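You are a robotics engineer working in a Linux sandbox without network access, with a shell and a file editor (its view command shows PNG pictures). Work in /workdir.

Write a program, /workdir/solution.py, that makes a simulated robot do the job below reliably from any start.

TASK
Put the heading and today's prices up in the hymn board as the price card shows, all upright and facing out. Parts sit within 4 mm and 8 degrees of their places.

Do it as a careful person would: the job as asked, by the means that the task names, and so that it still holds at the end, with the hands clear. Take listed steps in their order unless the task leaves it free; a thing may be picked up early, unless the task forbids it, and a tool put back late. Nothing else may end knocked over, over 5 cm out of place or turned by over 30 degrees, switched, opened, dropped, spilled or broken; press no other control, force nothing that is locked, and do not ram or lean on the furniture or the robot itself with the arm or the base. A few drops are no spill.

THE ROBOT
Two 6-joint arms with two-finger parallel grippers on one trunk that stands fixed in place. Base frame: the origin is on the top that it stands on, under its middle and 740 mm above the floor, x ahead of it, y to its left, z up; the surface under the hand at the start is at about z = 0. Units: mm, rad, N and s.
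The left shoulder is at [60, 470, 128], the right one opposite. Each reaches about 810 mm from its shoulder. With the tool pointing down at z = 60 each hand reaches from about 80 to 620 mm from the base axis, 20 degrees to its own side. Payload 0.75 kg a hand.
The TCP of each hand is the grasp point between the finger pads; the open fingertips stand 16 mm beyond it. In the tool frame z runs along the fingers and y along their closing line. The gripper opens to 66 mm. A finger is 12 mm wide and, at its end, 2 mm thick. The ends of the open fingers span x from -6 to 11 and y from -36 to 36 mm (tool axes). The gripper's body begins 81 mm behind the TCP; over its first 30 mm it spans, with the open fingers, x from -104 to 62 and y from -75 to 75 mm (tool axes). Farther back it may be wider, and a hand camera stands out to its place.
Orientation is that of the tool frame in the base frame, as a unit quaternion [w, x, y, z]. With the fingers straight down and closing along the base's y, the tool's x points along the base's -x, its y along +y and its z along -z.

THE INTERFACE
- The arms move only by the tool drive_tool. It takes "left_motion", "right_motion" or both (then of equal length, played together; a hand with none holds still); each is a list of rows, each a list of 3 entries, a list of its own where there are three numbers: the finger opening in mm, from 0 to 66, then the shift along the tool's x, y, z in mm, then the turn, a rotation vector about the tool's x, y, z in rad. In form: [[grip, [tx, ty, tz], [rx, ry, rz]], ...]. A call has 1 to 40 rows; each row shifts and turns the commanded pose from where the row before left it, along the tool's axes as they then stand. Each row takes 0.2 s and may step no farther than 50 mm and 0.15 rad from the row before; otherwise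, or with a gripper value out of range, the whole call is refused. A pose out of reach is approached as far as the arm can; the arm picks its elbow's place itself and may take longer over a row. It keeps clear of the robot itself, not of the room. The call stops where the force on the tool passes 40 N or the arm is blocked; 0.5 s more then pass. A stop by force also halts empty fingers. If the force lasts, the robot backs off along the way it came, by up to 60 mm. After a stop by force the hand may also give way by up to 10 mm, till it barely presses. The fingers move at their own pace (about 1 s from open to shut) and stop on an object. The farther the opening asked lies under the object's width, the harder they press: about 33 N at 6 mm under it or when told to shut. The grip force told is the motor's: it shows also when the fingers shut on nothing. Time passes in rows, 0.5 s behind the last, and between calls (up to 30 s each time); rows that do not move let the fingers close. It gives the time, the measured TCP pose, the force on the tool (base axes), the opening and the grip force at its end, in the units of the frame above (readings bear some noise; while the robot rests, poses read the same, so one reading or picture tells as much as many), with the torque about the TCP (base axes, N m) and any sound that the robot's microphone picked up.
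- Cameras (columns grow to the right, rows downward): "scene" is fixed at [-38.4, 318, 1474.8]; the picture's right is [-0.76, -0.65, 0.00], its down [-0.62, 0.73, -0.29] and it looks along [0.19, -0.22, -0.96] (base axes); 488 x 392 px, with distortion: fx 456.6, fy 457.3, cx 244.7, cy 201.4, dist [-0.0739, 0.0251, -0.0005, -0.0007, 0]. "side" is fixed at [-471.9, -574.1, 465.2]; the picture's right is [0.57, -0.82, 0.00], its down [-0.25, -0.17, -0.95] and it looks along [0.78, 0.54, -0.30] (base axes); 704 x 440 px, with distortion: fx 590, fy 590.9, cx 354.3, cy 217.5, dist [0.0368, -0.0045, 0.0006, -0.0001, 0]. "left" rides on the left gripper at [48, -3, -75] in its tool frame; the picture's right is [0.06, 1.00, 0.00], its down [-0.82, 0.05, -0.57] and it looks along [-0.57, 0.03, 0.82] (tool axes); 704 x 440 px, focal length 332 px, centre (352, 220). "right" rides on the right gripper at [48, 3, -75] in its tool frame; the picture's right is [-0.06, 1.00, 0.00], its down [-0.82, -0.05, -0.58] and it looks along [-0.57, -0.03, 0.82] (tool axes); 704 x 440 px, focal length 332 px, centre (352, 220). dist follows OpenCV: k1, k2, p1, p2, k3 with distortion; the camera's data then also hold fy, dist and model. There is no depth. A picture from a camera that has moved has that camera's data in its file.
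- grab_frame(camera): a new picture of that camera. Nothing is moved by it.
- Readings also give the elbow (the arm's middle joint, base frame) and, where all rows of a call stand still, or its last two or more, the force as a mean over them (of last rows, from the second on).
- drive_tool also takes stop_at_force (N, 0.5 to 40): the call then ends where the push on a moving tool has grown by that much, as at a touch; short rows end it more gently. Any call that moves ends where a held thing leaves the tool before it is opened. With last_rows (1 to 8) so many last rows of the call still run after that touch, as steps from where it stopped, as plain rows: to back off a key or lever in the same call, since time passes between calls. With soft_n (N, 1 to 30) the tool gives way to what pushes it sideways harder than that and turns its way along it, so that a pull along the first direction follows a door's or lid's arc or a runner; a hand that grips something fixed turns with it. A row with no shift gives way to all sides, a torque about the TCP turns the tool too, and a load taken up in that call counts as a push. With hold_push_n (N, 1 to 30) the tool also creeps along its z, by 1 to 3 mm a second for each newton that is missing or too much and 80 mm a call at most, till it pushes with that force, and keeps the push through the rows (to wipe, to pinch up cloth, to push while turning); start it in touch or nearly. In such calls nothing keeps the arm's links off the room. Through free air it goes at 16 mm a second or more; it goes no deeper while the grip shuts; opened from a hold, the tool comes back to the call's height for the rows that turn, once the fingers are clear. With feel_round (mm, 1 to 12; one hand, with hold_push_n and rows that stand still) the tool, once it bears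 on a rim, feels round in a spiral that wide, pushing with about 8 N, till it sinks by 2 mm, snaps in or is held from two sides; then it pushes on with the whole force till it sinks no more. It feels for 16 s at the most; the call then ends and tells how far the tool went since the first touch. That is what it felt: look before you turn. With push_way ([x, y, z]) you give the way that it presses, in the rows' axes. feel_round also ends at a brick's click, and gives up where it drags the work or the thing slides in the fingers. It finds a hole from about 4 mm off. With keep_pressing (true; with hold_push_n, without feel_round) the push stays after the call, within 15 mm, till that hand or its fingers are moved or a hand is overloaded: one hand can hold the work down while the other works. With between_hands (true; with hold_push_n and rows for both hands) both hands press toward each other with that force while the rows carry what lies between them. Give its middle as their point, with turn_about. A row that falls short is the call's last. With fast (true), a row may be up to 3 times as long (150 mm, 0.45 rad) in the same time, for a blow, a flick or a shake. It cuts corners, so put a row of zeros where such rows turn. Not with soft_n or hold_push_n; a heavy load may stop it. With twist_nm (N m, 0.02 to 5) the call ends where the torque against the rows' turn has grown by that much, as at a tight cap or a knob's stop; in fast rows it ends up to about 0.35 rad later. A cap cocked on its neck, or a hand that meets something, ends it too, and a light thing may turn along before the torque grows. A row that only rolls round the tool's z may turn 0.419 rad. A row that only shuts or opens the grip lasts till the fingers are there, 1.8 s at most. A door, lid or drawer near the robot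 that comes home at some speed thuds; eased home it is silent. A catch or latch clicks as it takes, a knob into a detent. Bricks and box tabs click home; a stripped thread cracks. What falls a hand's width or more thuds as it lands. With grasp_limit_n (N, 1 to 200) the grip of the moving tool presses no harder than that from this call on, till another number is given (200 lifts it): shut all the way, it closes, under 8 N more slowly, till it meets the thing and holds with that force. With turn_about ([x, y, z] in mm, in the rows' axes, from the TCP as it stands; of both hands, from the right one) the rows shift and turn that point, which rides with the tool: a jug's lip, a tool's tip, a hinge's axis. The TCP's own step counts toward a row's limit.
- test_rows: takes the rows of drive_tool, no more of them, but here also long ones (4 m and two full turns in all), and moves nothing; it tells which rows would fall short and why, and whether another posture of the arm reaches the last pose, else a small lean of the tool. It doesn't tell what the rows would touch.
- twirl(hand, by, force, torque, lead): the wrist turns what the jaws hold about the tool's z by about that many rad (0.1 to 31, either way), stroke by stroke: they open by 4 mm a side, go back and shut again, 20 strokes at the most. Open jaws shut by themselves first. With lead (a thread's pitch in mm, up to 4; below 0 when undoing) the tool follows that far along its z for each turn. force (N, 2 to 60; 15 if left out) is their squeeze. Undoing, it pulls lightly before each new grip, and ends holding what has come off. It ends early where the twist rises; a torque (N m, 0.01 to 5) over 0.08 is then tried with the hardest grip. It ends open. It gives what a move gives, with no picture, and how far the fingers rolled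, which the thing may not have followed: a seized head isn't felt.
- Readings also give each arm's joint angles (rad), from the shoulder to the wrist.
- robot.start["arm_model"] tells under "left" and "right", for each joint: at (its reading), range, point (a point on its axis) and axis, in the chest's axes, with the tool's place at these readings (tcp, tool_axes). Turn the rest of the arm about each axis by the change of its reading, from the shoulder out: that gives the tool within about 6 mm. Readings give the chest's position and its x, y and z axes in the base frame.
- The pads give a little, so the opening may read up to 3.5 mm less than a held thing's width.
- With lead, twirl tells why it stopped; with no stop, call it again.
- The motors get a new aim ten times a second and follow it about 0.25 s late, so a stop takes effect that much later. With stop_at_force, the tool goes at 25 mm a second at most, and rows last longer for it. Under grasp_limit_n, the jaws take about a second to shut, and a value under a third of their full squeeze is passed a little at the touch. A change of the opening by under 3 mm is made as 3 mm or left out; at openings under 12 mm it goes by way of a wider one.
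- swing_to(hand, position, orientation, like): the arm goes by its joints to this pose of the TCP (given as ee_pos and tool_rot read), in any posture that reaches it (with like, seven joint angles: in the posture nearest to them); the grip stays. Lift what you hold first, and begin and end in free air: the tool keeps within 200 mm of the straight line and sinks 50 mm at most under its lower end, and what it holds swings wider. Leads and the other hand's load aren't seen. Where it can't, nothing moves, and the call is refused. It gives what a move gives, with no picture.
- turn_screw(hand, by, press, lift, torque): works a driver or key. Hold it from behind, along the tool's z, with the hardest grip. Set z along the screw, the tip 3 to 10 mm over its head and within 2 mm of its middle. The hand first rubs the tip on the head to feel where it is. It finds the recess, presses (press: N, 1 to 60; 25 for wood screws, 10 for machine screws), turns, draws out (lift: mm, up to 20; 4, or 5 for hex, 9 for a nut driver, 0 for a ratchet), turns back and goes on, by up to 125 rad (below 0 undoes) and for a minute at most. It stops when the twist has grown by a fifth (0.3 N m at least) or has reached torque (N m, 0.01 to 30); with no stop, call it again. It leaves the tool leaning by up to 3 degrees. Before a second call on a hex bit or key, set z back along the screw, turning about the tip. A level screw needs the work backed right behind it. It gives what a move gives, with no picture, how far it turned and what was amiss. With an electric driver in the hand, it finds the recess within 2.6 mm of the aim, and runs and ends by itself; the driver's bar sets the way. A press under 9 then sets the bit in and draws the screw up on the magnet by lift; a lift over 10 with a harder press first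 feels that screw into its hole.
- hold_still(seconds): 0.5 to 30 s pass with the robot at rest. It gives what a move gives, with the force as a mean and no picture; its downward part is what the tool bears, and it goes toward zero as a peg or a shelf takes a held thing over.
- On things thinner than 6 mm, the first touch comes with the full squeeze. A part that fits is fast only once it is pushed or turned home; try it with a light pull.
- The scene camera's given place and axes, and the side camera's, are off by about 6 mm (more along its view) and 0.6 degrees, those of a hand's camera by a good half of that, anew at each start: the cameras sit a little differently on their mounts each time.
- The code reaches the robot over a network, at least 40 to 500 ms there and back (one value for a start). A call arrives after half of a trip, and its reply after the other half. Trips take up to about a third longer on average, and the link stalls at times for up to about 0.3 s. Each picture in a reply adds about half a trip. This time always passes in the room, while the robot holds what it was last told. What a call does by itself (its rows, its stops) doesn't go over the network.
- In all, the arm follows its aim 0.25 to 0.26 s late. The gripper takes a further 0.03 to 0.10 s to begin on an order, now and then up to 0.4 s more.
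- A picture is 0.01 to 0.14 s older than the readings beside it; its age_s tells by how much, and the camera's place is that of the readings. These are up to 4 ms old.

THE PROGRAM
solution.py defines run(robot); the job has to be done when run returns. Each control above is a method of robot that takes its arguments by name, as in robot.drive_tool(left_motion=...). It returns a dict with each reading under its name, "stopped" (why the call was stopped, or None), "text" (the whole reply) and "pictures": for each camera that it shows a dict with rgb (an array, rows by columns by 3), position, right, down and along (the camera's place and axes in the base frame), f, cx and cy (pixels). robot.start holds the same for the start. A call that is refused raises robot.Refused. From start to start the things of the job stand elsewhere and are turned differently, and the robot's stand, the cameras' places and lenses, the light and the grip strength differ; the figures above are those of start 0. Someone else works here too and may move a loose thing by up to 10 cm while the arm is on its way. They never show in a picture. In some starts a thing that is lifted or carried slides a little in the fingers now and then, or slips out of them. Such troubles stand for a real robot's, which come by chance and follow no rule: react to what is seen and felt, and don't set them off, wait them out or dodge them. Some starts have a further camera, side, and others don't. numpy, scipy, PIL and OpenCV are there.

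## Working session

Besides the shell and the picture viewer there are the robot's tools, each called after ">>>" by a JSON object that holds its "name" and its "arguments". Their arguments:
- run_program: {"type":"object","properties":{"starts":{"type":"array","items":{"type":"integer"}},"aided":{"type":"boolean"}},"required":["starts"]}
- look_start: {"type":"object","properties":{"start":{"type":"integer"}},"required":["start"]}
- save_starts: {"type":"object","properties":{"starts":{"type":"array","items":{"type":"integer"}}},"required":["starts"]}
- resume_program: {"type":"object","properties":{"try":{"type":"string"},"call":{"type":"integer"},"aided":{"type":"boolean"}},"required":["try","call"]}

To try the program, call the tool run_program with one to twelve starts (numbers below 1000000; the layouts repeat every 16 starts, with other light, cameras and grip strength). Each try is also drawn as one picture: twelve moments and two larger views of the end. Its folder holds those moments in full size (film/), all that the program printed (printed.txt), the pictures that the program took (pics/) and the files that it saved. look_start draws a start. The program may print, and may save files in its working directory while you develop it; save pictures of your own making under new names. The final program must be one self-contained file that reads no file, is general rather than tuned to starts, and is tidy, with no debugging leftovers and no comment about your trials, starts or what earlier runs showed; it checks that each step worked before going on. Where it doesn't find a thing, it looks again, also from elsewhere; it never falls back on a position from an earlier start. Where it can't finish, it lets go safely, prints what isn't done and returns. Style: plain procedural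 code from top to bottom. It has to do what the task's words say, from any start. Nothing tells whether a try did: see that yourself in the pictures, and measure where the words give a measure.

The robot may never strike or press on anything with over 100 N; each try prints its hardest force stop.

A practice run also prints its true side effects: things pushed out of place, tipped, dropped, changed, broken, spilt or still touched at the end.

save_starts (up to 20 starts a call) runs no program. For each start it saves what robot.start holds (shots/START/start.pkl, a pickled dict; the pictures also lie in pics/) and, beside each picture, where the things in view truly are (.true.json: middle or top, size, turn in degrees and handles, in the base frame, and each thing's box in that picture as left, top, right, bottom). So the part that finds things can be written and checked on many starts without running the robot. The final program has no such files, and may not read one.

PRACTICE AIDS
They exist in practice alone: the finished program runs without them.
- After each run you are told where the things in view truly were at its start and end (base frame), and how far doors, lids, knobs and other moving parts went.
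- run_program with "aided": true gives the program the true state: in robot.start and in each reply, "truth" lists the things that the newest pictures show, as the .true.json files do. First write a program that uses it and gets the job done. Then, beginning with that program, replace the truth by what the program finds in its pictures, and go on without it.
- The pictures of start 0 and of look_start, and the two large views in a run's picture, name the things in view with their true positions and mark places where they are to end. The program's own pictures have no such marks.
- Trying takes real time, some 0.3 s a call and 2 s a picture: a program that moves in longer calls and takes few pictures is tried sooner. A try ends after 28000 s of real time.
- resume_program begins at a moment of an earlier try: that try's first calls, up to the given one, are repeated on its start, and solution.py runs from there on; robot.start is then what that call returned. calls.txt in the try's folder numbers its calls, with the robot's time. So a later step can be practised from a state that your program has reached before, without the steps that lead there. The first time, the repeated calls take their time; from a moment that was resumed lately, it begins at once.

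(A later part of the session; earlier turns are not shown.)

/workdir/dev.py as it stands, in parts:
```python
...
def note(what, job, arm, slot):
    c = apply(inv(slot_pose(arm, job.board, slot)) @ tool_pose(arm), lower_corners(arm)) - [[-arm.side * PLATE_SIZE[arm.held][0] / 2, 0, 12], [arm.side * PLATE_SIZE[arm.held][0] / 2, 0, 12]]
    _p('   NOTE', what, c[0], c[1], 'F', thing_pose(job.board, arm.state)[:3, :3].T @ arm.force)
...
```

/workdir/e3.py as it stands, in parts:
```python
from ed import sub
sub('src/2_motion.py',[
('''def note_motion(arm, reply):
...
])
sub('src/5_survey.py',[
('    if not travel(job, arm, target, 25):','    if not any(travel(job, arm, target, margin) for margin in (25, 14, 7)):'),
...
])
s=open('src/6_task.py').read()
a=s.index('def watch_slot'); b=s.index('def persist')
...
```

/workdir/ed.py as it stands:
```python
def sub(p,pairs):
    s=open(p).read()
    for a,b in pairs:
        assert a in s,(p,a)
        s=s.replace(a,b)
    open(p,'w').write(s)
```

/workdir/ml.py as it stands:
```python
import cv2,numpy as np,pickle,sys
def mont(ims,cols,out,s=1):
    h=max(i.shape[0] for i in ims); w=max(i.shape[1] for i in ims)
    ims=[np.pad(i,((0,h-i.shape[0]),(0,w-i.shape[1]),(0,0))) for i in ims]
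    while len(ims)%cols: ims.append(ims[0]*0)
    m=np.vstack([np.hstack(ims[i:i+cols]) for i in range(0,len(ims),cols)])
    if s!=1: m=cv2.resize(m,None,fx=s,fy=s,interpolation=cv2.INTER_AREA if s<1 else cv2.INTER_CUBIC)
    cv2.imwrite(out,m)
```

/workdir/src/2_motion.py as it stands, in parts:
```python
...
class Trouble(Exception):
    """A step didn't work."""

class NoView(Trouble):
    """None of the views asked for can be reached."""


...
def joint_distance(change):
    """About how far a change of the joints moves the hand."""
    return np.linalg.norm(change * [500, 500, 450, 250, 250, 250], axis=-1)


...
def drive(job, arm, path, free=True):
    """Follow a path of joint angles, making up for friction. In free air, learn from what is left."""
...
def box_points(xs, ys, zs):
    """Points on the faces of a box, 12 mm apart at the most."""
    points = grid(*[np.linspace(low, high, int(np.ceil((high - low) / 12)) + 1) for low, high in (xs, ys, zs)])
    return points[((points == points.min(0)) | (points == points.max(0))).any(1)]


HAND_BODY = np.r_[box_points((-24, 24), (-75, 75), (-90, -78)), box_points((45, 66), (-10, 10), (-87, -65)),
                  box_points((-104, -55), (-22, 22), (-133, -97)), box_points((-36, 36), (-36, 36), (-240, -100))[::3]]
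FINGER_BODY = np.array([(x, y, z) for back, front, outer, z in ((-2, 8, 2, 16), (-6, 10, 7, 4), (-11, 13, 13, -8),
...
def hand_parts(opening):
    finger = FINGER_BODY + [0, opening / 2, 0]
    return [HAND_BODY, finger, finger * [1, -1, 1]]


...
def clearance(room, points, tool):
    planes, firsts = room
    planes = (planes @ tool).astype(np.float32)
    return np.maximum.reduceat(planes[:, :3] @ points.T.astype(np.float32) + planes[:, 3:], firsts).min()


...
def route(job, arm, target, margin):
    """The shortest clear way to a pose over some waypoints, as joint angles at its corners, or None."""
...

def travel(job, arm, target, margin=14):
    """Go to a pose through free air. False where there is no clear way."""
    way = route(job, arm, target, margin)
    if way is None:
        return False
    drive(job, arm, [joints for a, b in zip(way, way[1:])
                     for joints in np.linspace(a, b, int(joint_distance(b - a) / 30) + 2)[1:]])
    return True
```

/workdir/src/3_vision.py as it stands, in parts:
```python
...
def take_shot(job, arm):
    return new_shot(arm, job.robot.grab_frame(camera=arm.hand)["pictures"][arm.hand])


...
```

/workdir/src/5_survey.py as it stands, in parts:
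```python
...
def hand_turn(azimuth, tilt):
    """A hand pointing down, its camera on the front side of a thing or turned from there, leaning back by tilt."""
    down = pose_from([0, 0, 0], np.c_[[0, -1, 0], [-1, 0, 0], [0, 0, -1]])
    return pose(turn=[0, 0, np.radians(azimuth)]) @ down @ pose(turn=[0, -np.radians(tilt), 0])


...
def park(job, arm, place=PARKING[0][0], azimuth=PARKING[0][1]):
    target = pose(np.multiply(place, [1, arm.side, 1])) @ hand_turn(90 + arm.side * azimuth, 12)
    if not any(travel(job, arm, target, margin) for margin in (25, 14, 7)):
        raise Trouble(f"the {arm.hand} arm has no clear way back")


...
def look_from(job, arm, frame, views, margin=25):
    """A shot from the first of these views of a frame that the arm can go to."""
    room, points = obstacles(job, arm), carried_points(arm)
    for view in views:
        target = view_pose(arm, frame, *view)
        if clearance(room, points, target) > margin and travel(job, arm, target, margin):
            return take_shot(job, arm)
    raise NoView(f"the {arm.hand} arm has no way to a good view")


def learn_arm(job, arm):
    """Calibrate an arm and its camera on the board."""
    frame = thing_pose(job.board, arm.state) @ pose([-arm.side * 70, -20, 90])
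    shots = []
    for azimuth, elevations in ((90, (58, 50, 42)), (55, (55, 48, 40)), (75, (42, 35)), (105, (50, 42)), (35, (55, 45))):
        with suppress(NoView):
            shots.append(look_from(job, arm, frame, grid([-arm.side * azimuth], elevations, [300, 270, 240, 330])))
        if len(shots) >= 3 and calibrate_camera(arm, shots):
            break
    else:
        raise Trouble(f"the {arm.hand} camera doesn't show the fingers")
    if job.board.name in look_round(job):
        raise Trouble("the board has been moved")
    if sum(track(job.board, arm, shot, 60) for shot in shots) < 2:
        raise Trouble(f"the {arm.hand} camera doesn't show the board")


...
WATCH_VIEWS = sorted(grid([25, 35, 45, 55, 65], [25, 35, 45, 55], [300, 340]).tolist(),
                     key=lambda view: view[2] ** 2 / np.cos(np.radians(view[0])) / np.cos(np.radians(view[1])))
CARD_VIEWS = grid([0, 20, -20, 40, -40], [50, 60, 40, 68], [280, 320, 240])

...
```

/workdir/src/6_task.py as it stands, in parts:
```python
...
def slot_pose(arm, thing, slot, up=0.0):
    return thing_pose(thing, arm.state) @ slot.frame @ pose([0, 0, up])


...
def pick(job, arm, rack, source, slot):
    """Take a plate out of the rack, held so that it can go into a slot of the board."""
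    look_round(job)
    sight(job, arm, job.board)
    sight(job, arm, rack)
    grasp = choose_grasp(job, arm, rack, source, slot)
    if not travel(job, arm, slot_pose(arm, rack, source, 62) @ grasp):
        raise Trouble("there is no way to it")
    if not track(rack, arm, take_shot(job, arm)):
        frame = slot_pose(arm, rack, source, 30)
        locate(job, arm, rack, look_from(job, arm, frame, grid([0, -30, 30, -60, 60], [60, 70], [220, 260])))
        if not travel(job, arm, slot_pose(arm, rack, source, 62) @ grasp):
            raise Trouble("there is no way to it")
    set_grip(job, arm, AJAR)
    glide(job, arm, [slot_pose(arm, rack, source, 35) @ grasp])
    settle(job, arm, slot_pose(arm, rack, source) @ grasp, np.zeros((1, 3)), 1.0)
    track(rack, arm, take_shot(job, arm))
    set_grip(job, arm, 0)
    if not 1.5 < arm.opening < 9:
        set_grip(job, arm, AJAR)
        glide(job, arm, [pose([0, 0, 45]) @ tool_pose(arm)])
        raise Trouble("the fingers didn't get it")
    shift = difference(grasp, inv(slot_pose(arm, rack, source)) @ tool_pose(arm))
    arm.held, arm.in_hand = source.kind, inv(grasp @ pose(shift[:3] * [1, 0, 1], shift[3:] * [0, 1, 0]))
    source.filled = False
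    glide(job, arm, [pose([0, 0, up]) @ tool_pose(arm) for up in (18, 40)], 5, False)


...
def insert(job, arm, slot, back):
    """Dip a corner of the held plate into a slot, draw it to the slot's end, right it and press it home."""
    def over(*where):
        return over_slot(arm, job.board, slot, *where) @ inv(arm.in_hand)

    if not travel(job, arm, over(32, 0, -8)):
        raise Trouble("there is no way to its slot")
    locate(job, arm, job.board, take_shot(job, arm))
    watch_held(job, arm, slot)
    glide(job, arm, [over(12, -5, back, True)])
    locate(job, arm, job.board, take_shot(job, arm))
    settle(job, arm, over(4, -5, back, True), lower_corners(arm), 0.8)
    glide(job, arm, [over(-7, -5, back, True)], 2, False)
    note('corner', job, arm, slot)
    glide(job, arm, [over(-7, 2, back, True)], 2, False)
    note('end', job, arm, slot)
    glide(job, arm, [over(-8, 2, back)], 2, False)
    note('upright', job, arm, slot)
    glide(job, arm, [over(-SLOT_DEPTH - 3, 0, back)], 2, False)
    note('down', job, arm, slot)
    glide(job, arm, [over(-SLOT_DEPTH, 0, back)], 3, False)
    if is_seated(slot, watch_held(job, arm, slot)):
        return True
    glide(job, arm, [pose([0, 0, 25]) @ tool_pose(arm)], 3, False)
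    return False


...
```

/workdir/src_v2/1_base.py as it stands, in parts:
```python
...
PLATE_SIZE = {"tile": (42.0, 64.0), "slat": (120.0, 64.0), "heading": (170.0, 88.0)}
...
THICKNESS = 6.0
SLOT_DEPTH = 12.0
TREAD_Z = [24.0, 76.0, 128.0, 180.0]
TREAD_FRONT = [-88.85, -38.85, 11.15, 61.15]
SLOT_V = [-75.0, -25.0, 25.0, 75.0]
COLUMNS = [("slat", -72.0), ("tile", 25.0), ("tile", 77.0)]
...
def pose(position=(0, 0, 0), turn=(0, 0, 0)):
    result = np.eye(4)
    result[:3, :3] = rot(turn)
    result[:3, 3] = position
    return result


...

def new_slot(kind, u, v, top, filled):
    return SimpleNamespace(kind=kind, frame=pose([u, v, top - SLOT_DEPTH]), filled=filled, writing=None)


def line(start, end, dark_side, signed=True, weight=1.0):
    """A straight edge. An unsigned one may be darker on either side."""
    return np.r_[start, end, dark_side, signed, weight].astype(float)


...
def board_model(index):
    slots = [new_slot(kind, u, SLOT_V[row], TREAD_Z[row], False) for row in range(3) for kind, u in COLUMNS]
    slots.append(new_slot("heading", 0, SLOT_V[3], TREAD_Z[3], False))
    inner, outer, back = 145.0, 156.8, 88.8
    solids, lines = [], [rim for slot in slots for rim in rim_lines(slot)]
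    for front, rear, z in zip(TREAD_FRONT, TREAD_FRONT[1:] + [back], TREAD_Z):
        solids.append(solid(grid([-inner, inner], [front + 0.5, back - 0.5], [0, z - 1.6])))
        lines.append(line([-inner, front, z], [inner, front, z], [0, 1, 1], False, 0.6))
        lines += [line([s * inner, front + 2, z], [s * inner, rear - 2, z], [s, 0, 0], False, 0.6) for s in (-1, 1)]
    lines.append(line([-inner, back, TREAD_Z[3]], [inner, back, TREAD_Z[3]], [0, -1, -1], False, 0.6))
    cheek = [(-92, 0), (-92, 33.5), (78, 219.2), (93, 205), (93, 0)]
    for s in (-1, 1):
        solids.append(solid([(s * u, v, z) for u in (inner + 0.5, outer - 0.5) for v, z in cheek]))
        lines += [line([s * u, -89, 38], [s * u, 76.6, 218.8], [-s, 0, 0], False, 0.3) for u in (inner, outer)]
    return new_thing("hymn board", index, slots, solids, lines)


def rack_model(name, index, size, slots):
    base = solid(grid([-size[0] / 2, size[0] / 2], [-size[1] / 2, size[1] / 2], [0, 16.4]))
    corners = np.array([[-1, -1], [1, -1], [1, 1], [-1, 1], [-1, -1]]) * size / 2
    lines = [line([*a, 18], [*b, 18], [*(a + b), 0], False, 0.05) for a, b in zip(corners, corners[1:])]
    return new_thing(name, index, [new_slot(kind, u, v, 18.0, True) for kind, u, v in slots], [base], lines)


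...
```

View /workdir/start0/pics/000_side.png

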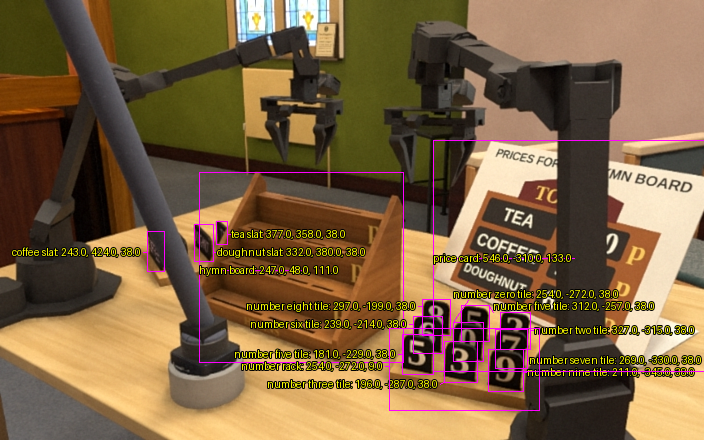

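```bash
cd /workdir && cat lib.py ed.py && ls runs | tail -20 && python rep.py 013
```

```text
import glob as _g
exec(''.join(open(f).read() for f in sorted(_g.glob('/workdir/src/[0-9]*.py'))))
import pickle,json,time
from ml import mont
np.set_printoptions(linewidth=200,suppress=True,precision=2)
def things(i):
    T={}
    for f in _g.glob(f'/workdir/shots/{i}/pics/*.true.json'):
        for t in json.load(open(f))['things']: T[t['name']]=t
    return T
def truth_places(T):
    f=lambda t:np.array([*t['centre'][:2],np.radians(t['yaw'])])
    o=[f(T['hymn board']),f(T['doughnut slat']),f(T['number zero tile'])]
    if 'price card' in T: c=f(T['price card']); c[:2]+=(rot([0,0,c[2]])@[0,-96.5,0])[:2]; o.append(c)
    return o
def overlay(job,thing,arm,shot,s=1):
    im=cv2.resize(shot.picture['rgb'][:,:,::-1],None,fx=s,fy=s,interpolation=cv2.INTER_CUBIC).copy()
    e=thing_edges(thing,arm,shot,camera_in(thing,arm,shot,arm.state)); off,f=edge_offsets(shot.red,e,2)
    for x,o,ok,sg in zip(e.pixels,off,f,e.signed): cv2.circle(im,tuple(int(v) for v in((x+.5)*s-.5)*16),14,((0,255,0) if sg else (255,255,0)) if ok and abs(o)<1.5 else (0,0,255),-1,cv2.LINE_AA,4)
    return im
def load(run):
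    return pickle.load(open(f'/workdir/runs/{run}/log.pkl','rb'))
def restore(l):
    import copy
    job=SimpleNamespace(**copy.deepcopy(l['before'])); arm=job.arms[l['arm']]; th=job.things[l['thing']]
    p=dict(l['picture'],rgb=cv2.imdecode(l['png'],1))
    arm.joints=l['joints']; return job,th,arm,new_shot(arm,p)
def show(run,ks,cols=2,out='/workdir/v/m.png',s=1):
    L=load(run); ims=[]
    for k in ks:
        job,th,arm,shot=restore(L[k]); arm.state=L[k]['state']; im=overlay(job,th,arm,shot); cv2.putText(im,str(k),(5,430),0,.7,(255,255,255),2); ims.append(im)
    mont(ims,cols,out,s)
def held_img(l,in_hand=None,x0=250,x1=450,s=1.4):
    job,th,arm,shot=restore(l)
    im=cv2.resize(np.uint8(255*(shot.picture['rgb'][:,:,::-1]/255)**.6),None,fx=s,fy=s)
    cam=inv(l['in_hand'] if in_hand is None else in_hand)@eye_pose(arm,arm.state)
    e=edge_points(shot.picture,cam,silhouette(PLATES[arm.held],cam[:3,3],1)); e=only(e,sample(shot.free,e.pixels)>.9); off,f=edge_offsets(shot.red,e,2)
    for x,o,ok in zip(e.pixels,off,f): cv2.circle(im,tuple(int(v) for v in((x+.5)*s-.5)*16),20,(0,255,0) if ok and abs(o)<1.5 else (0,0,255),-1,cv2.LINE_AA,4)
    return im[:,int(x0*s):int(x1*s)].copy()
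def plate_shot(l):
    job=SimpleNamespace(**l['before']); p=dict(l['picture'],rgb=cv2.imdecode(l['png'],1))
    shot=new_shot(job.arms[0],p); shot.free=cv2.imdecode(l['free'],0).astype(float); return job,shot
def plate_img(l,found=None,s=3,label=''):
    job,shot=plate_shot(l); P=found if found is not None else l['found'] if l['found'] is not None else l['expected']
    cam=inv(P)@l['camera']; tp=inv(P)
    e=visible_edges(shot,cam,l['lines'],[moved(b,tp) for b in l['others']],[])
    im=np.uint8(255*(shot.picture['rgb'][:,:,::-1]/255)**.7); im[...,0]=np.where(shot.free<.5,np.minimum(255,im[...,0].astype(int)+40),im[...,0])
    im=cv2.resize(im,None,fx=s,fy=s,interpolation=cv2.INTER_CUBIC)
    off,f=edge_offsets(shot.red,e,2) if len(e.pixels) else ([],[])
    for x,o,ok in zip(e.pixels,off,f): cv2.circle(im,tuple(int(v) for v in((x+.5)*s-.5)*16),24,(0,255,0) if ok and abs(o)<1.5 else (0,0,255),-1,cv2.LINE_AA,4)
    c=project(shot.picture,cam,[0,0,35])*s; w={'tile':52,'slat':104,'heading':104}[l['kind']]*s; h=62*s
    im=cv2.getRectSubPix(im,(2*w,2*h),(float(c[0]),float(c[1])))
    cv2.putText(im,label,(4,18),0,.6,(255,255,0),2); return im
def plates(run,ks=None,s=2,W=1880,out='/workdir/v/m.png'):
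    L=load(run); ims=[plate_img(l,s=s,label='%d%s'%(k,'' if l['found'] is not None else ' X')) for k,l in enumerate(L) if l['thing']<0 and (ks is None or k in ks)]
    rows=[[]]
    for im in ims:
        if sum(i.shape[1] for i in rows[-1])+im.shape[1]>W: rows.append([])
        rows[-1].append(im)
    cv2.imwrite(out,np.vstack([np.pad(np.hstack(r),((0,0),(0,W-sum(i.shape[1] for i in r)),(0,0))) for r in rows]))
def sub(p,pairs):
    s=open(p).read()
    for a,b in pairs:
        assert a in s,(p,a)
        s=s.replace(a,b)
    open(p,'w').write(s)
010_start6
010_start7
010_start8
010_start9
011_start3
011_start4
011_start5
011_start6
011_start7
011_start8
012_start3
012_start4
012_start5
012_start7
013_start11
013_start12
013_start13
013_start14
013_start3
013_start5
## runs/013_start11
tile t0 c36: #17(0,-1,0°|e-0,2) C[v-0.0 z-6] D[v0.1 z-14/-14 F2] #20(0,1,-0°|e-0,2) #22(0,-3,-0°|e-0,3) NOT SEATED
tile t0 c71:
    PRINT pick: there is no way to it; looking again
tile t0 c84: #31(-0,-0,-0°|e-0,3) C[v-0.0 z-6] D[v-0.3 z-14/-14 F-0] #34(0,0,0°|e0,2) #36(-0,-2,-0°|e0,2)
tile t15 c119: #42(-0,-1,0°|e0,3) C[v0.3 z-6] D[v-0.4 z-14/-14 F3] #45(0,1,0°|e-0,2) #47(1,-3,-0°|e-1,3)
tile t0 c150: #53(0,-1,2°|e-0,2) C[v0.2 z-7] D[v-0.3 z-14/-14 F-1] #56(0,1,0°|e0,2) #58(-1,-2,0°|e1,2)
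tile t30 c182: #64(0,-0,0°|e0,2) C[v0.3 z-8] D[v-0.9 z-15/-14 F7] #67(0,1,0°|e1,2) #69(-1,-2,-0°|e1,2)
tile t20 c212: #75(0,-1,0°|e0,3) C[v-0.7 z-7] D[v-0.7 z-14/-14 F5] #78(-0,-0,0°|e0,2) #80(0,-2,-0°|e0,2)
slat t0 c256: #91(-2,-8,1°|e0,2) C[v-0.1 z-7] D[v-0.0 z-14/-14 F5] #94(-0,-0,-0°|e0,2) #96(-1,-3,-0°|e0,3)
slat t0 c285: #102(-2,-0,0°|e0,1) C[v-0.6 z-5] D[v-0.3 z-14/-13 F5] #105(-0,0,0°|e-0,2) #107(0,-2,-0°|e0,2)
slat t0 c317: #113(-0,-0,-0°|e1,2) C[v-0.8 z-7] D[v-0.6 z-14/-14 F9] #116(0,0,-0°|e0,2) #118(0,-2,0°|e1,2)
head t30 c348:
    track#119 left slat rack 0 False share 0.70 n 110 sur 1.2 at [ -0.7 100.  137.6] jump [0. 0. 0.] [0. 0. 0.]
 #125(2,-4,-1°|e1,2) C[v-0.8 z-6] D[v-0.2 z-14/-13 F2] #128(0,0,-0°|e0,2) #130(-1,-2,0°|e1,2)
    cpu 55.172503362
## runs/013_start12
tile t0 c36: #17(-1,-1,-2°|e1,2) C[v0.0 z-6] D[v0.0 z-14/-15 F3] #20(0,0,-1°|e1,3) #22(0,-3,-0°|e1,3) NOT SEATED
tile t0 c68: #28(-1,-0,-0°|e2,2) C[v-0.3 z-6] D[v-1.3 z-14/-15 F6] #31(0,1,0°|e1,2) #33(-0,-2,-0°|e1,2)
tile t0 c101: #39(-0,-1,1°|e1,2) C[v-0.2 z-6] D[v-0.5 z-14/-14 F2] #42(0,0,0°|e1,3) #44(0,-2,-0°|e1,2)
tile t0 c132: #50(-0,-6,-1°|e1,2) C[v0.1 z-7] D[v0.5 z-15/-15 F7] #53(-0,1,-0°|e1,2) #55(-1,-2,0°|e1,2)
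tile t10 c162: #61(-0,-2,0°|e-0,3) C[v0.3 z-6] D[v0.3 z-10/-10 F4] #64(-0,0,0°|e1,2) #66(0,-2,-0°|e0,2)
tile t0 c191: #72(-0,-1,-1°|e1,2) C[v0.1 z-8] D[v-0.0 z-14/-14 F8] #75(-0,0,-1°|e1,3) #77(-1,-2,-0°|e1,2)
slat t0 c234: #88(-1,-1,-0°|e1,3) C[v0.5 z-7] D[v-0.7 z-14/-13 F1] #91(-0,0,0°|e1,2) #93(0,-3,-0°|e1,3)
slat t0 c263: #99(-1,-1,-0°|e1,2) C[v0.2 z-6] D[v-0.5 z-14/-14 F4] #102(-0,-0,-0°|e0,2) #104(-1,-3,-0°|e1,3)
slat t5 c293: #110(0,-1,-0°|e1,2) C[v0.1 z-7] D[v0.2 z-14/-14 F8] #113(0,-0,-0°|e0,3) #115(1,-2,0°|e0,2)
head t45 c325: #121(-1,-1,-0°|e-0,2) C[v-0.1 z-5] D[v0.7 z-14/-14 F1] #124(-0,0,-0°|e-0,2) #126(-1,-3,-0°|e1,3)
    cpu 46.584307987
## runs/013_start13
tile t5 c36: #17(-0,-1,-1°|e0,3) C[v0.1 z-7] D[v0.0 z-14/-14 F2] #20(-0,-0,-0°|e0,3) #22(-0,-2,0°|e-0,2)
tile t0 c74: #28(-0,-1,1°|e-0,2) C[v0.1 z-6] D[v-0.1 z-14/-13 F2] #31(0,0,1°|e-0,3) #33(0,-2,-0°|e-0,2)
tile t5 c106: #39(0,-0,1°|e0,2) C[v-0.4 z-7] D[v-0.4 z-14/-13 F0] #42(-0,0,1°|e0,2) #44(0,-2,-0°|e-0,2)
tile t0 c141: #50(-0,-1,0°|e-0,2) C[v-0.2 z-6] D[v-0.6 z-9/-8 F5] #53(1,-6,-1°|e-0,3) #55(-0,-3,0°|e-0,3)
tile t20 c175: #61(-1,-1,1°|e-0,3) C[v0.2 z-7] D[v-1.0 z-14/-14 F-1] #64(-0,0,1°|e-0,2) #66(1,-2,0°|e-1,2)
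tile t5 c209: #72(-0,-0,0°|e-0,2) C[v-0.9 z-6] D[v-1.4 z-14/-14 F0] #75(-0,-0,-0°|e-0,2) #77(0,-3,0°|e-0,3)
slat t0 c261: #89(-1,-1,-0°|e-0,2) C[v0.3 z-6] D[v-0.3 z-14/-14 F5] #92(0,-0,-0°|e-0,3) #94(0,-2,-0°|e-0,2)
slat t0 c295: #100(-0,0,-0°|e-1,2) C[v0.3 z-8] D[v-0.6 z-14/-14 F4] #103(-0,0,-0°|e-0,2) #105(-1,-2,-0°|e0,2)
slat t0 c326: #111(-0,-0,-0°|e0,3) C[v-0.1 z-8] D[v0.6 z-14/-14 F5] #114(0,-0,-0°|e0,2) #116(-0,-3,0°|e-0,3)
head t30 c357: #122(-1,-8,-1°|e0,3) C[v-1.0 z-7] D[v-0.3 z-15/-14 F4] #125(0,0,0°|e0,2) #127(-1,-3,-0°|e0,3)
    cpu 47.870536818
## runs/013_start14
tile t0 c36: #17(-0,-0,-0°|e1,3) C[v-0.1 z-7] D[v0.1 z-15/-15 F0] #20(-0,0,-0°|e1,2) #22(-1,-2,-0°|e1,2)
tile t0 c72: #28F0.68(-2,-24,-1°|e0,2)
    PRINT place: the other hand's camera doesn't show it; looking again
 #34(-0,-1,1°|e1,3) C[v-0.5 z-6] D[v-0.2 z-14/-14 F2] #37(-0,0,1°|e1,3) #39(0,-2,-0°|e2,2)
tile t0 c122: #46(0,-1,1°|e0,3) C[v-0.2 z-6] D[v0.0 z-15/-15 F3] #49(-0,1,-0°|e0,2) #51(1,-3,0°|e-0,3)
tile t0 c158: #57(0,-1,1°|e1,2) C[v0.2 z-7] D[v-0.8 z-14/-14 F7] #60(-0,0,-0°|e0,2) #62(0,-2,-0°|e0,2)
tile t0 c190: #68(0,-1,0°|e0,2) C[v-0.6 z-7] D[v0.2 z-14/-15 F7] #71(0,0,0°|e-0,2) #73(1,-2,0°|e-0,2)
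tile t0 c223: #79(-0,-1,-1°|e-1,2) C[v0.2 z-8] D[v0.6 z-4/-3 F18] #82(-0,0,-0°|e-0,3) #85(0,-0,-0°|e-0,3) C[v0.4 z-7] D[v0.3 z-14/-14 F6] #88(0,0,0°|e-0,2) #90(-0,-2,0°|e-0,2)
slat t0 c284: #101(-1,-1,-0°|e1,2) C[v0.3 z-8] D[v0.5 z-15/-14 F3] #104(1,-1,-0°|e1,4) #106(0,-2,-0°|e0,2)
slat t0 c319: #112(0,-0,-0°|e0,2) C[v-0.1 z-6] D[v-0.5 z-14/-13 F2] #115(-0,0,0°|e0,2) #117(-0,-2,-0°|e0,2)
slat t0 c353: #123(-1,-1,0°|e0,2) C[v-0.3 z-7] D[v-0.5 z-15/-15 F2] #126(0,-0,-0°|e-0,3) #128(0,-3,0°|e-0,3)
head t35 c386: #134(-1,-1,-0°|e-1,2) C[v-0.3 z-6] D[v-0.1 z-14/-13 F3] #137(0,-1,-0°|e-0,3) #139(-1,-3,0°|e-1,3)
    cpu 53.922267999
## runs/013_start3
tile t0 c36: #17(-0,-1,-1°|e1,3) C[v0.1 z-6] D[v0.8 z-12/-12 F5] #20(0,0,-1°|e0,3) #22(-0,-3,0°|e1,3)
tile t0 c65: #28(-0,-1,0°|e1,3) C[v-0.1 z-7] D[v0.7 z-12/-12 F5] #31(0,0,-0°|e0,3) #33(-0,-2,0°|e1,2)
tile t20 c96: #39(0,-0,1°|e1,2) C[v0.2 z-7] D[v-0.7 z-15/-15 F4] #42(0,0,1°|e0,2) #44(0,-2,-0°|e1,2)
tile t0 c131: #50(0,-0,1°|e0,2) C[v-0.4 z-7] D[v-0.1 z-14/-14 F3] #53(-0,0,0°|e0,3) #56(0,0,0°|e1,3) C[v0.6 z-7] D[v0.0 z-14/-14 F6] #59(0,0,0°|e1,3) #61(0,-2,-0°|e1,2)
tile t30 c177: #67(-0,-1,0°|e0,2) C[v-0.2 z-8] D[v0.4 z-15/-15 F10] #70(0,0,0°|e1,2) #72(1,-3,-0°|e0,3)
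tile t20 c210: #78(0,-1,0°|e1,2) C[v0.4 z-7] D[v0.5 z-9/-9 F4] #81(0,0,-0°|e1,3) #84(-0,-0,0°|e1,2) C[v0.5 z-6] D[v0.3 z-14/-14 F4] #87(-0,-0,-0°|e1,3) #89(0,-2,-0°|e1,2)
slat t0 c274: #100(-0,-1,-0°|e1,3) C[v-0.4 z-6] D[v0.1 z-15/-15 F4] #103(-0,1,-0°|e0,2) #105(-1,-3,-0°|e1,3)
slat t0 c303: #111(-1,-1,0°|e0,3) C[v-0.1 z-7] D[v-0.4 z-15/-14 F4] #114(-0,0,0°|e1,2) #116(0,-2,-0°|e-0,2)
slat t0 c334: #122(-1,-0,-0°|e1,2) C[v0.1 z-3] D[v-0.3 z-14/-14 F5] #125(0,0,0°|e1,3) #127(0,-2,-0°|e0,2)
head t35 c364:
    track#128 left slat rack 0 False share 0.55 n 107 sur 1.3 at [ -0.4 100.5 137.2] jump [0. 0. 0.] [0. 0. 0.]
    track#130 left slat rack 0 False share 0.65 n 70 sur 1.0 at [ -0.  100.5  76.6] jump [0. 0. 0.] [0. 0. 0.]
 #134(0,-1,-0°|e0,3) C[v-0.2 z-5] D[v-0.7 z-12/-11 F3] #137(-0,1,-0°|e0,3) #139(-1,-2,-0°|e0,2)
    cpu 46.251456283
## runs/013_start5
tile t10 c36: #17(-1,-1,-1°|e-0,3) C[v-0.6 z-5] D[v-0.7 z-13/-12 F2] #20(0,0,-1°|e-0,3) #22(-0,-3,-0°|e-0,3)
tile t0 c72: #28(-1,-1,1°|e-0,3) C[v-0.8 z-7] D[v-0.5 z-14/-13 F2] #31(1,0,1°|e-0,3) #33(-0,-2,0°|e-0,2)
tile t20 c101: #39(0,-0,1°|e0,2) C[v0.1 z-2] D[v-0.6 z-14/-14 F-0] #42(-0,-0,1°|e-0,2) #44(0,-2,-0°|e0,2)
tile t0 c132: #50(0,-6,0°|e0,3) C[v0.1 z-6] D[v-0.1 z-14/-14 F3] #53(-0,0,0°|e0,3) #55(0,-2,-0°|e-0,2)
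tile t25 c161: #61(-0,-1,0°|e-0,3) C[v0.2 z-6] D[v-0.1 z-15/-15 F6] #64(-0,0,0°|e0,2) #66(0,-2,0°|e0,2)
tile t15 c192: #72(-0,-1,-0°|e-0,2) C[v-0.6 z-6] D[v-0.8 z-14/-14 F5] #75(-0,-0,-0°|e-0,3) #77(0,-2,-0°|e-0,2)
slat t0 c236: #88(-1,-3,0°|e-0,3) C[v-0.6 z-6] D[v-0.9 z-15/-14 F6] #91(0,1,0°|e-1,2) #93(-2,-3,0°|e0,3) NOT SEATED
slat t0 c271: #99(-1,-0,-0°|e-0,2) C[v-0.4 z-7] D[v-0.1 z-14/-14 F5] #102(0,0,0°|e-1,2) #104(1,-2,-0°|e-1,2)
slat t0 c303: #110(0,-5,1°|e-1,3) C[v0.8 z-6] D[v0.7 z-14/-14 F7] #113(0,-0,1°|e-0,2) #115(0,-3,0°|e-0,3)
head t15 c332: #121(-1,-0,0°|e0,2) C[v0.3 z-6] D[v0.6 z-15/-15 F5] #124(1,-0,0°|e0,2) #126(-0,-3,0°|e0,3)
    cpu 48.276766324
```

```bash
cd /workdir && cp -r src src_v3 && python - <<'E'
from ed import sub
sub('src/1_base.py',[
('SLOT_DEPTH = 12.0\nTREAD_Z = [24.0, 76.0, 128.0, 180.0]','SLOT_DEPTH = 14.3\nTREAD_Z = [26.3, 78.3, 130.3, 182.3]'),
('def new_slot(kind, u, v, top, filled):\n    return SimpleNamespace(kind=kind, frame=pose([u, v, top - SLOT_DEPTH]), filled=filled, writing=None)',
 'def new_slot(kind, u, v, floor, filled):\n    return SimpleNamespace(kind=kind, frame=pose([u, v, floor]), filled=filled, writing=None)'),
('slots = [new_slot(kind, u, SLOT_V[row], TREAD_Z[row], False) for row in range(3) for kind, u in COLUMNS]\n    slots.append(new_slot("heading", 0, SLOT_V[3], TREAD_Z[3], False))',
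 'slots = [new_slot(kind, u, v, z - SLOT_DEPTH, False)\n             for row, v, z in zip(3 * [COLUMNS] + [[("heading", 0.0)]], SLOT_V, TREAD_Z) for kind, u in row]'),
('(-92, 33.5), (78, 219.2), (93, 205)','(-92, 35.8), (78, 221.5), (93, 207.3)'),
('line([s * u, -89, 38], [s * u, 76.6, 218.8]','line([s * u, -89, 40.3], [s * u, 76.6, 221.1]'),
('new_slot(kind, u, v, 18.0, True)','new_slot(kind, u, v, 6.0, True)'),
])
sub('dev.py',[("0, 12], [arm.side * PLATE_SIZE[arm.held][0] / 2, 0, 12]]","0, SLOT_DEPTH], [arm.side * PLATE_SIZE[arm.held][0] / 2, 0, SLOT_DEPTH]]")])
E
cat shots/0/pics/000_scene.true.json | head -60; ls runs/013_start3 runs/013_start3/film | head -40
```

```text
{"time_s": 0.0, "things": [{"name": "hymn board", "centre": [247.0, 48.0, 111.0], "size": [314.0, 186.0, 222.0], "yaw": -90.0, "tilt": 0, "foot_top_z": [0.0, 222.0], "box": [174, 139, 286, 266]}, {"name": "heading board", "centre": [422.0, 335.0, 50.0], "size": [170.0, 6.0, 88.0], "yaw": -116.0, "tilt": 0, "foot_top_z": [6.0, 94.0], "box": [109, 229, 162, 253]}, {"name": "tea slat", "centre": [377.0, 358.0, 38.0], "size": [120.0, 6.0, 64.0], "yaw": -116.0, "tilt": 0, "foot_top_z": [6.0, 70.0], "box": [121, 246, 160, 264]}, {"name": "number eight tile", "centre": [297.0, -199.0, 38.0], "size": [42.0, 6.0, 64.0], "yaw": -75.0, "tilt": 0, "foot_top_z": [6.0, 70.0], "box": [268, 140, 275, 156]}, {"name": "number zero tile", "centre": [254.0, -272.0, 38.0], "size": [42.0, 6.0, 64.0], "yaw": -75.0, "tilt": 0, "foot_top_z": [6.0, 70.0], "box": [291, 132, 298, 149]}, {"name": "coffee slat", "centre": [243.0, 424.0, 38.0], "size": [120.0, 6.0, 64.0], "yaw": -116.0, "tilt": 0, "foot_top_z": [6.0, 70.0], "box": [137, 296, 158, 308]}, {"name": "number nine tile", "centre": [211.0, -345.0, 38.0], "size": [42.0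, 6.0, 64.0], "yaw": -75.0, "tilt": 0, "foot_top_z": [6.0, 70.0], "box": [314, 125, 321, 140]}, {"name": "number five tile", "centre": [312.0, -257.0, 38.0], "size": [42.0, 6.0, 64.0], "yaw": -75.0, "tilt": 0, "foot_top_z": [6.0, 70.0], "box": [274, 126, 282, 142]}, {"name": "doughnut slat", "centre": [332.0, 380.0, 38.0], "size": [120.0, 6.0, 64.0], "yaw": -116.0, "tilt": 0, "foot_top_z": [6.0, 70.0], "box": [126, 260, 163, 279]}, {"name": "number six tile", "centre": [239.0, -214.0, 38.0], "size": [42.0, 6.0, 64.0], "yaw": -75.0, "tilt": 0, "foot_top_z": [6.0, 70.0], "box": [283, 147, 291, 163]}, {"name": "number five tile", "centre": [181.0, -229.0, 38.0], "size": [42.0, 6.0, 64.0], "yaw": -75.0, "tilt": 0, "foot_top_z": [6.0, 70.0], "box": [299, 154, 307, 170]}, {"name": "number two tile", "centre": [327.0, -315.0, 38.0], "size": [42.0, 6.0, 64.0], "yaw": -75.0, "tilt": 0, "foot_top_z": [6.0, 70.0], "box": [282, 111, 289, 127]}, {"name": "number seven tile", "centre": [269.0, -330.0, 38.0], "size": [42.0, 6.0, 64.0], "yaw": -75.0, "tilt": 0, "foot_top_z": [6.0, 70.0], "box": [297, 118, 305, 134]}, {"name": "number three tile", "centre": [196.0, -287.0, 38.0], "size": [42.0, 6.0, 64.0], "yaw": -75.0, "tilt": 0, "foot_top_z": [6.0, 70.0], "box": [306, 139, 314, 155]}, {"name": "number rack", "centre": [254.0, -272.0, 9.0], "size": [190.0, 160.0, 18.0], "yaw": -75.0, "tilt": 0, "foot_top_z": [0.0, 18.0], "box": [261, 112, 325, 177]}, {"name": "price card", "centre": [546.0, -310.0, 133.0], "size": [420.0, 193.0, 265.0], "yaw": -108.0, "tilt": 0, "foot_top_z": [0.0, 265.0], "box": [168, 5, 298, 137]}]}runs/013_start3:
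calls.txt
dev.txt
film
film.png
log.pkl
pics
printed.txt
solution.py

runs/013_start3/film:
00_0s.png
01_37s.png
02_70s.png
03_103s.png
04_148s.png
05_220s.png
06_308s.png
07_378s.png
08_444s.png
09_491s.png
10_553s.png
11_654s.png
```

```bash
cd /workdir && python - <<'E'
from ed import sub
sub('src/2_motion.py',[
('''HAND_BODY = np.r_[box_points((-24, 24), (-75, 75), (-90, -78)), box_points((45, 66), (-10, 10), (-87, -65)),
                  box_points((-104, -55), (-22, 22), (-133, -97)), box_points((-36, 36), (-36, 36), (-240, -100))[::3]]''',
'''HAND_BODY = [box_points((-24, 24), (-75, 75), (-90, -78)), box_points((45, 66), (-10, 10), (-87, -65)),
             box_points((-104, -55), (-22, 22), (-133, -97)), box_points((-36, 36), (-36, 36), (-240, -100))[::3]]'''),
('return [HAND_BODY, finger, finger * [1, -1, 1]]','return HAND_BODY + [finger, finger * [1, -1, 1]]'),
('''def travel(job, arm, target, margin=14):
    """Go to a pose through free air. False where there is no clear way."""
    way = route(job, arm, target, margin)
    if way is None:
        return False
    drive(job, arm, [joints for a, b in zip(way, way[1:])
                     for joints in np.linspace(a, b, int(joint_distance(b - a) / 30) + 2)[1:]])
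    return True''',
'''def travel(job, arm, target, margins=(14, 8)):
    """Go to a pose through free air, with the first of these margins that leaves a way."""
    for margin in margins:
        way = route(job, arm, target, margin)
        if way is not None:
            drive(job, arm, [joints for a, b in zip(way, way[1:])
                             for joints in np.linspace(a, b, int(joint_distance(b - a) / 30) + 2)[1:]])
            return
    raise NoWay(f"the {arm.hand} arm has no clear way")'''),
('''class NoView(Trouble):
    """None of the views asked for can be reached."""''','''class NoWay(Trouble):
    """An arm can't get to where it is wanted."""'''),
])
sub('src/5_survey.py',[
('''    target = pose(np.multiply(place, [1, arm.side, 1])) @ hand_turn(90 + arm.side * azimuth, 12)
    if not any(travel(job, arm, target, margin) for margin in (25, 14, 7)):
        raise Trouble(f"the {arm.hand} arm has no clear way back")''',
'''    travel(job, arm, pose(np.multiply(place, [1, arm.side, 1])) @ hand_turn(90 + arm.side * azimuth, 12), (25, 14, 7))'''),
('''        if clearance(room, points, target) > margin and travel(job, arm, target, margin):
            return take_shot(job, arm)
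    raise NoView(''','''        if clearance(room, points, target) > margin:
            with suppress(NoWay):
                travel(job, arm, target, [margin])
                return take_shot(job, arm)
    raise NoWay('''),
('suppress(NoView)','suppress(NoWay)'),
('''view[2] ** 2 / np.cos(np.radians(view[0])) / np.cos(np.radians(view[1])))
CARD''','''view[2] ** 2 / np.cos(np.radians(view[0])) / np.cos(np.radians(view[1])) ** 2)
CARD'''),
])
sub('src/6_task.py',[
('''    if not travel(job, arm, slot_pose(arm, rack, source, 62) @ grasp):
        raise Trouble("there is no way to it")
    if not track''','''    travel(job, arm, slot_pose(arm, rack, source, 62) @ grasp)
    if not track'''),
('''        if not travel(job, arm, slot_pose(arm, rack, source, 62) @ grasp):
            raise Trouble("there is no way to it")
''','''        travel(job, arm, slot_pose(arm, rack, source, 62) @ grasp)
'''),
('''    if not travel(job, arm, over(32, 0, -8)):
        raise Trouble("there is no way to its slot")
''','''    travel(job, arm, over(32, 0, -8))
'''),
])
E
sh mk.sh
```

```text
(no output)
```

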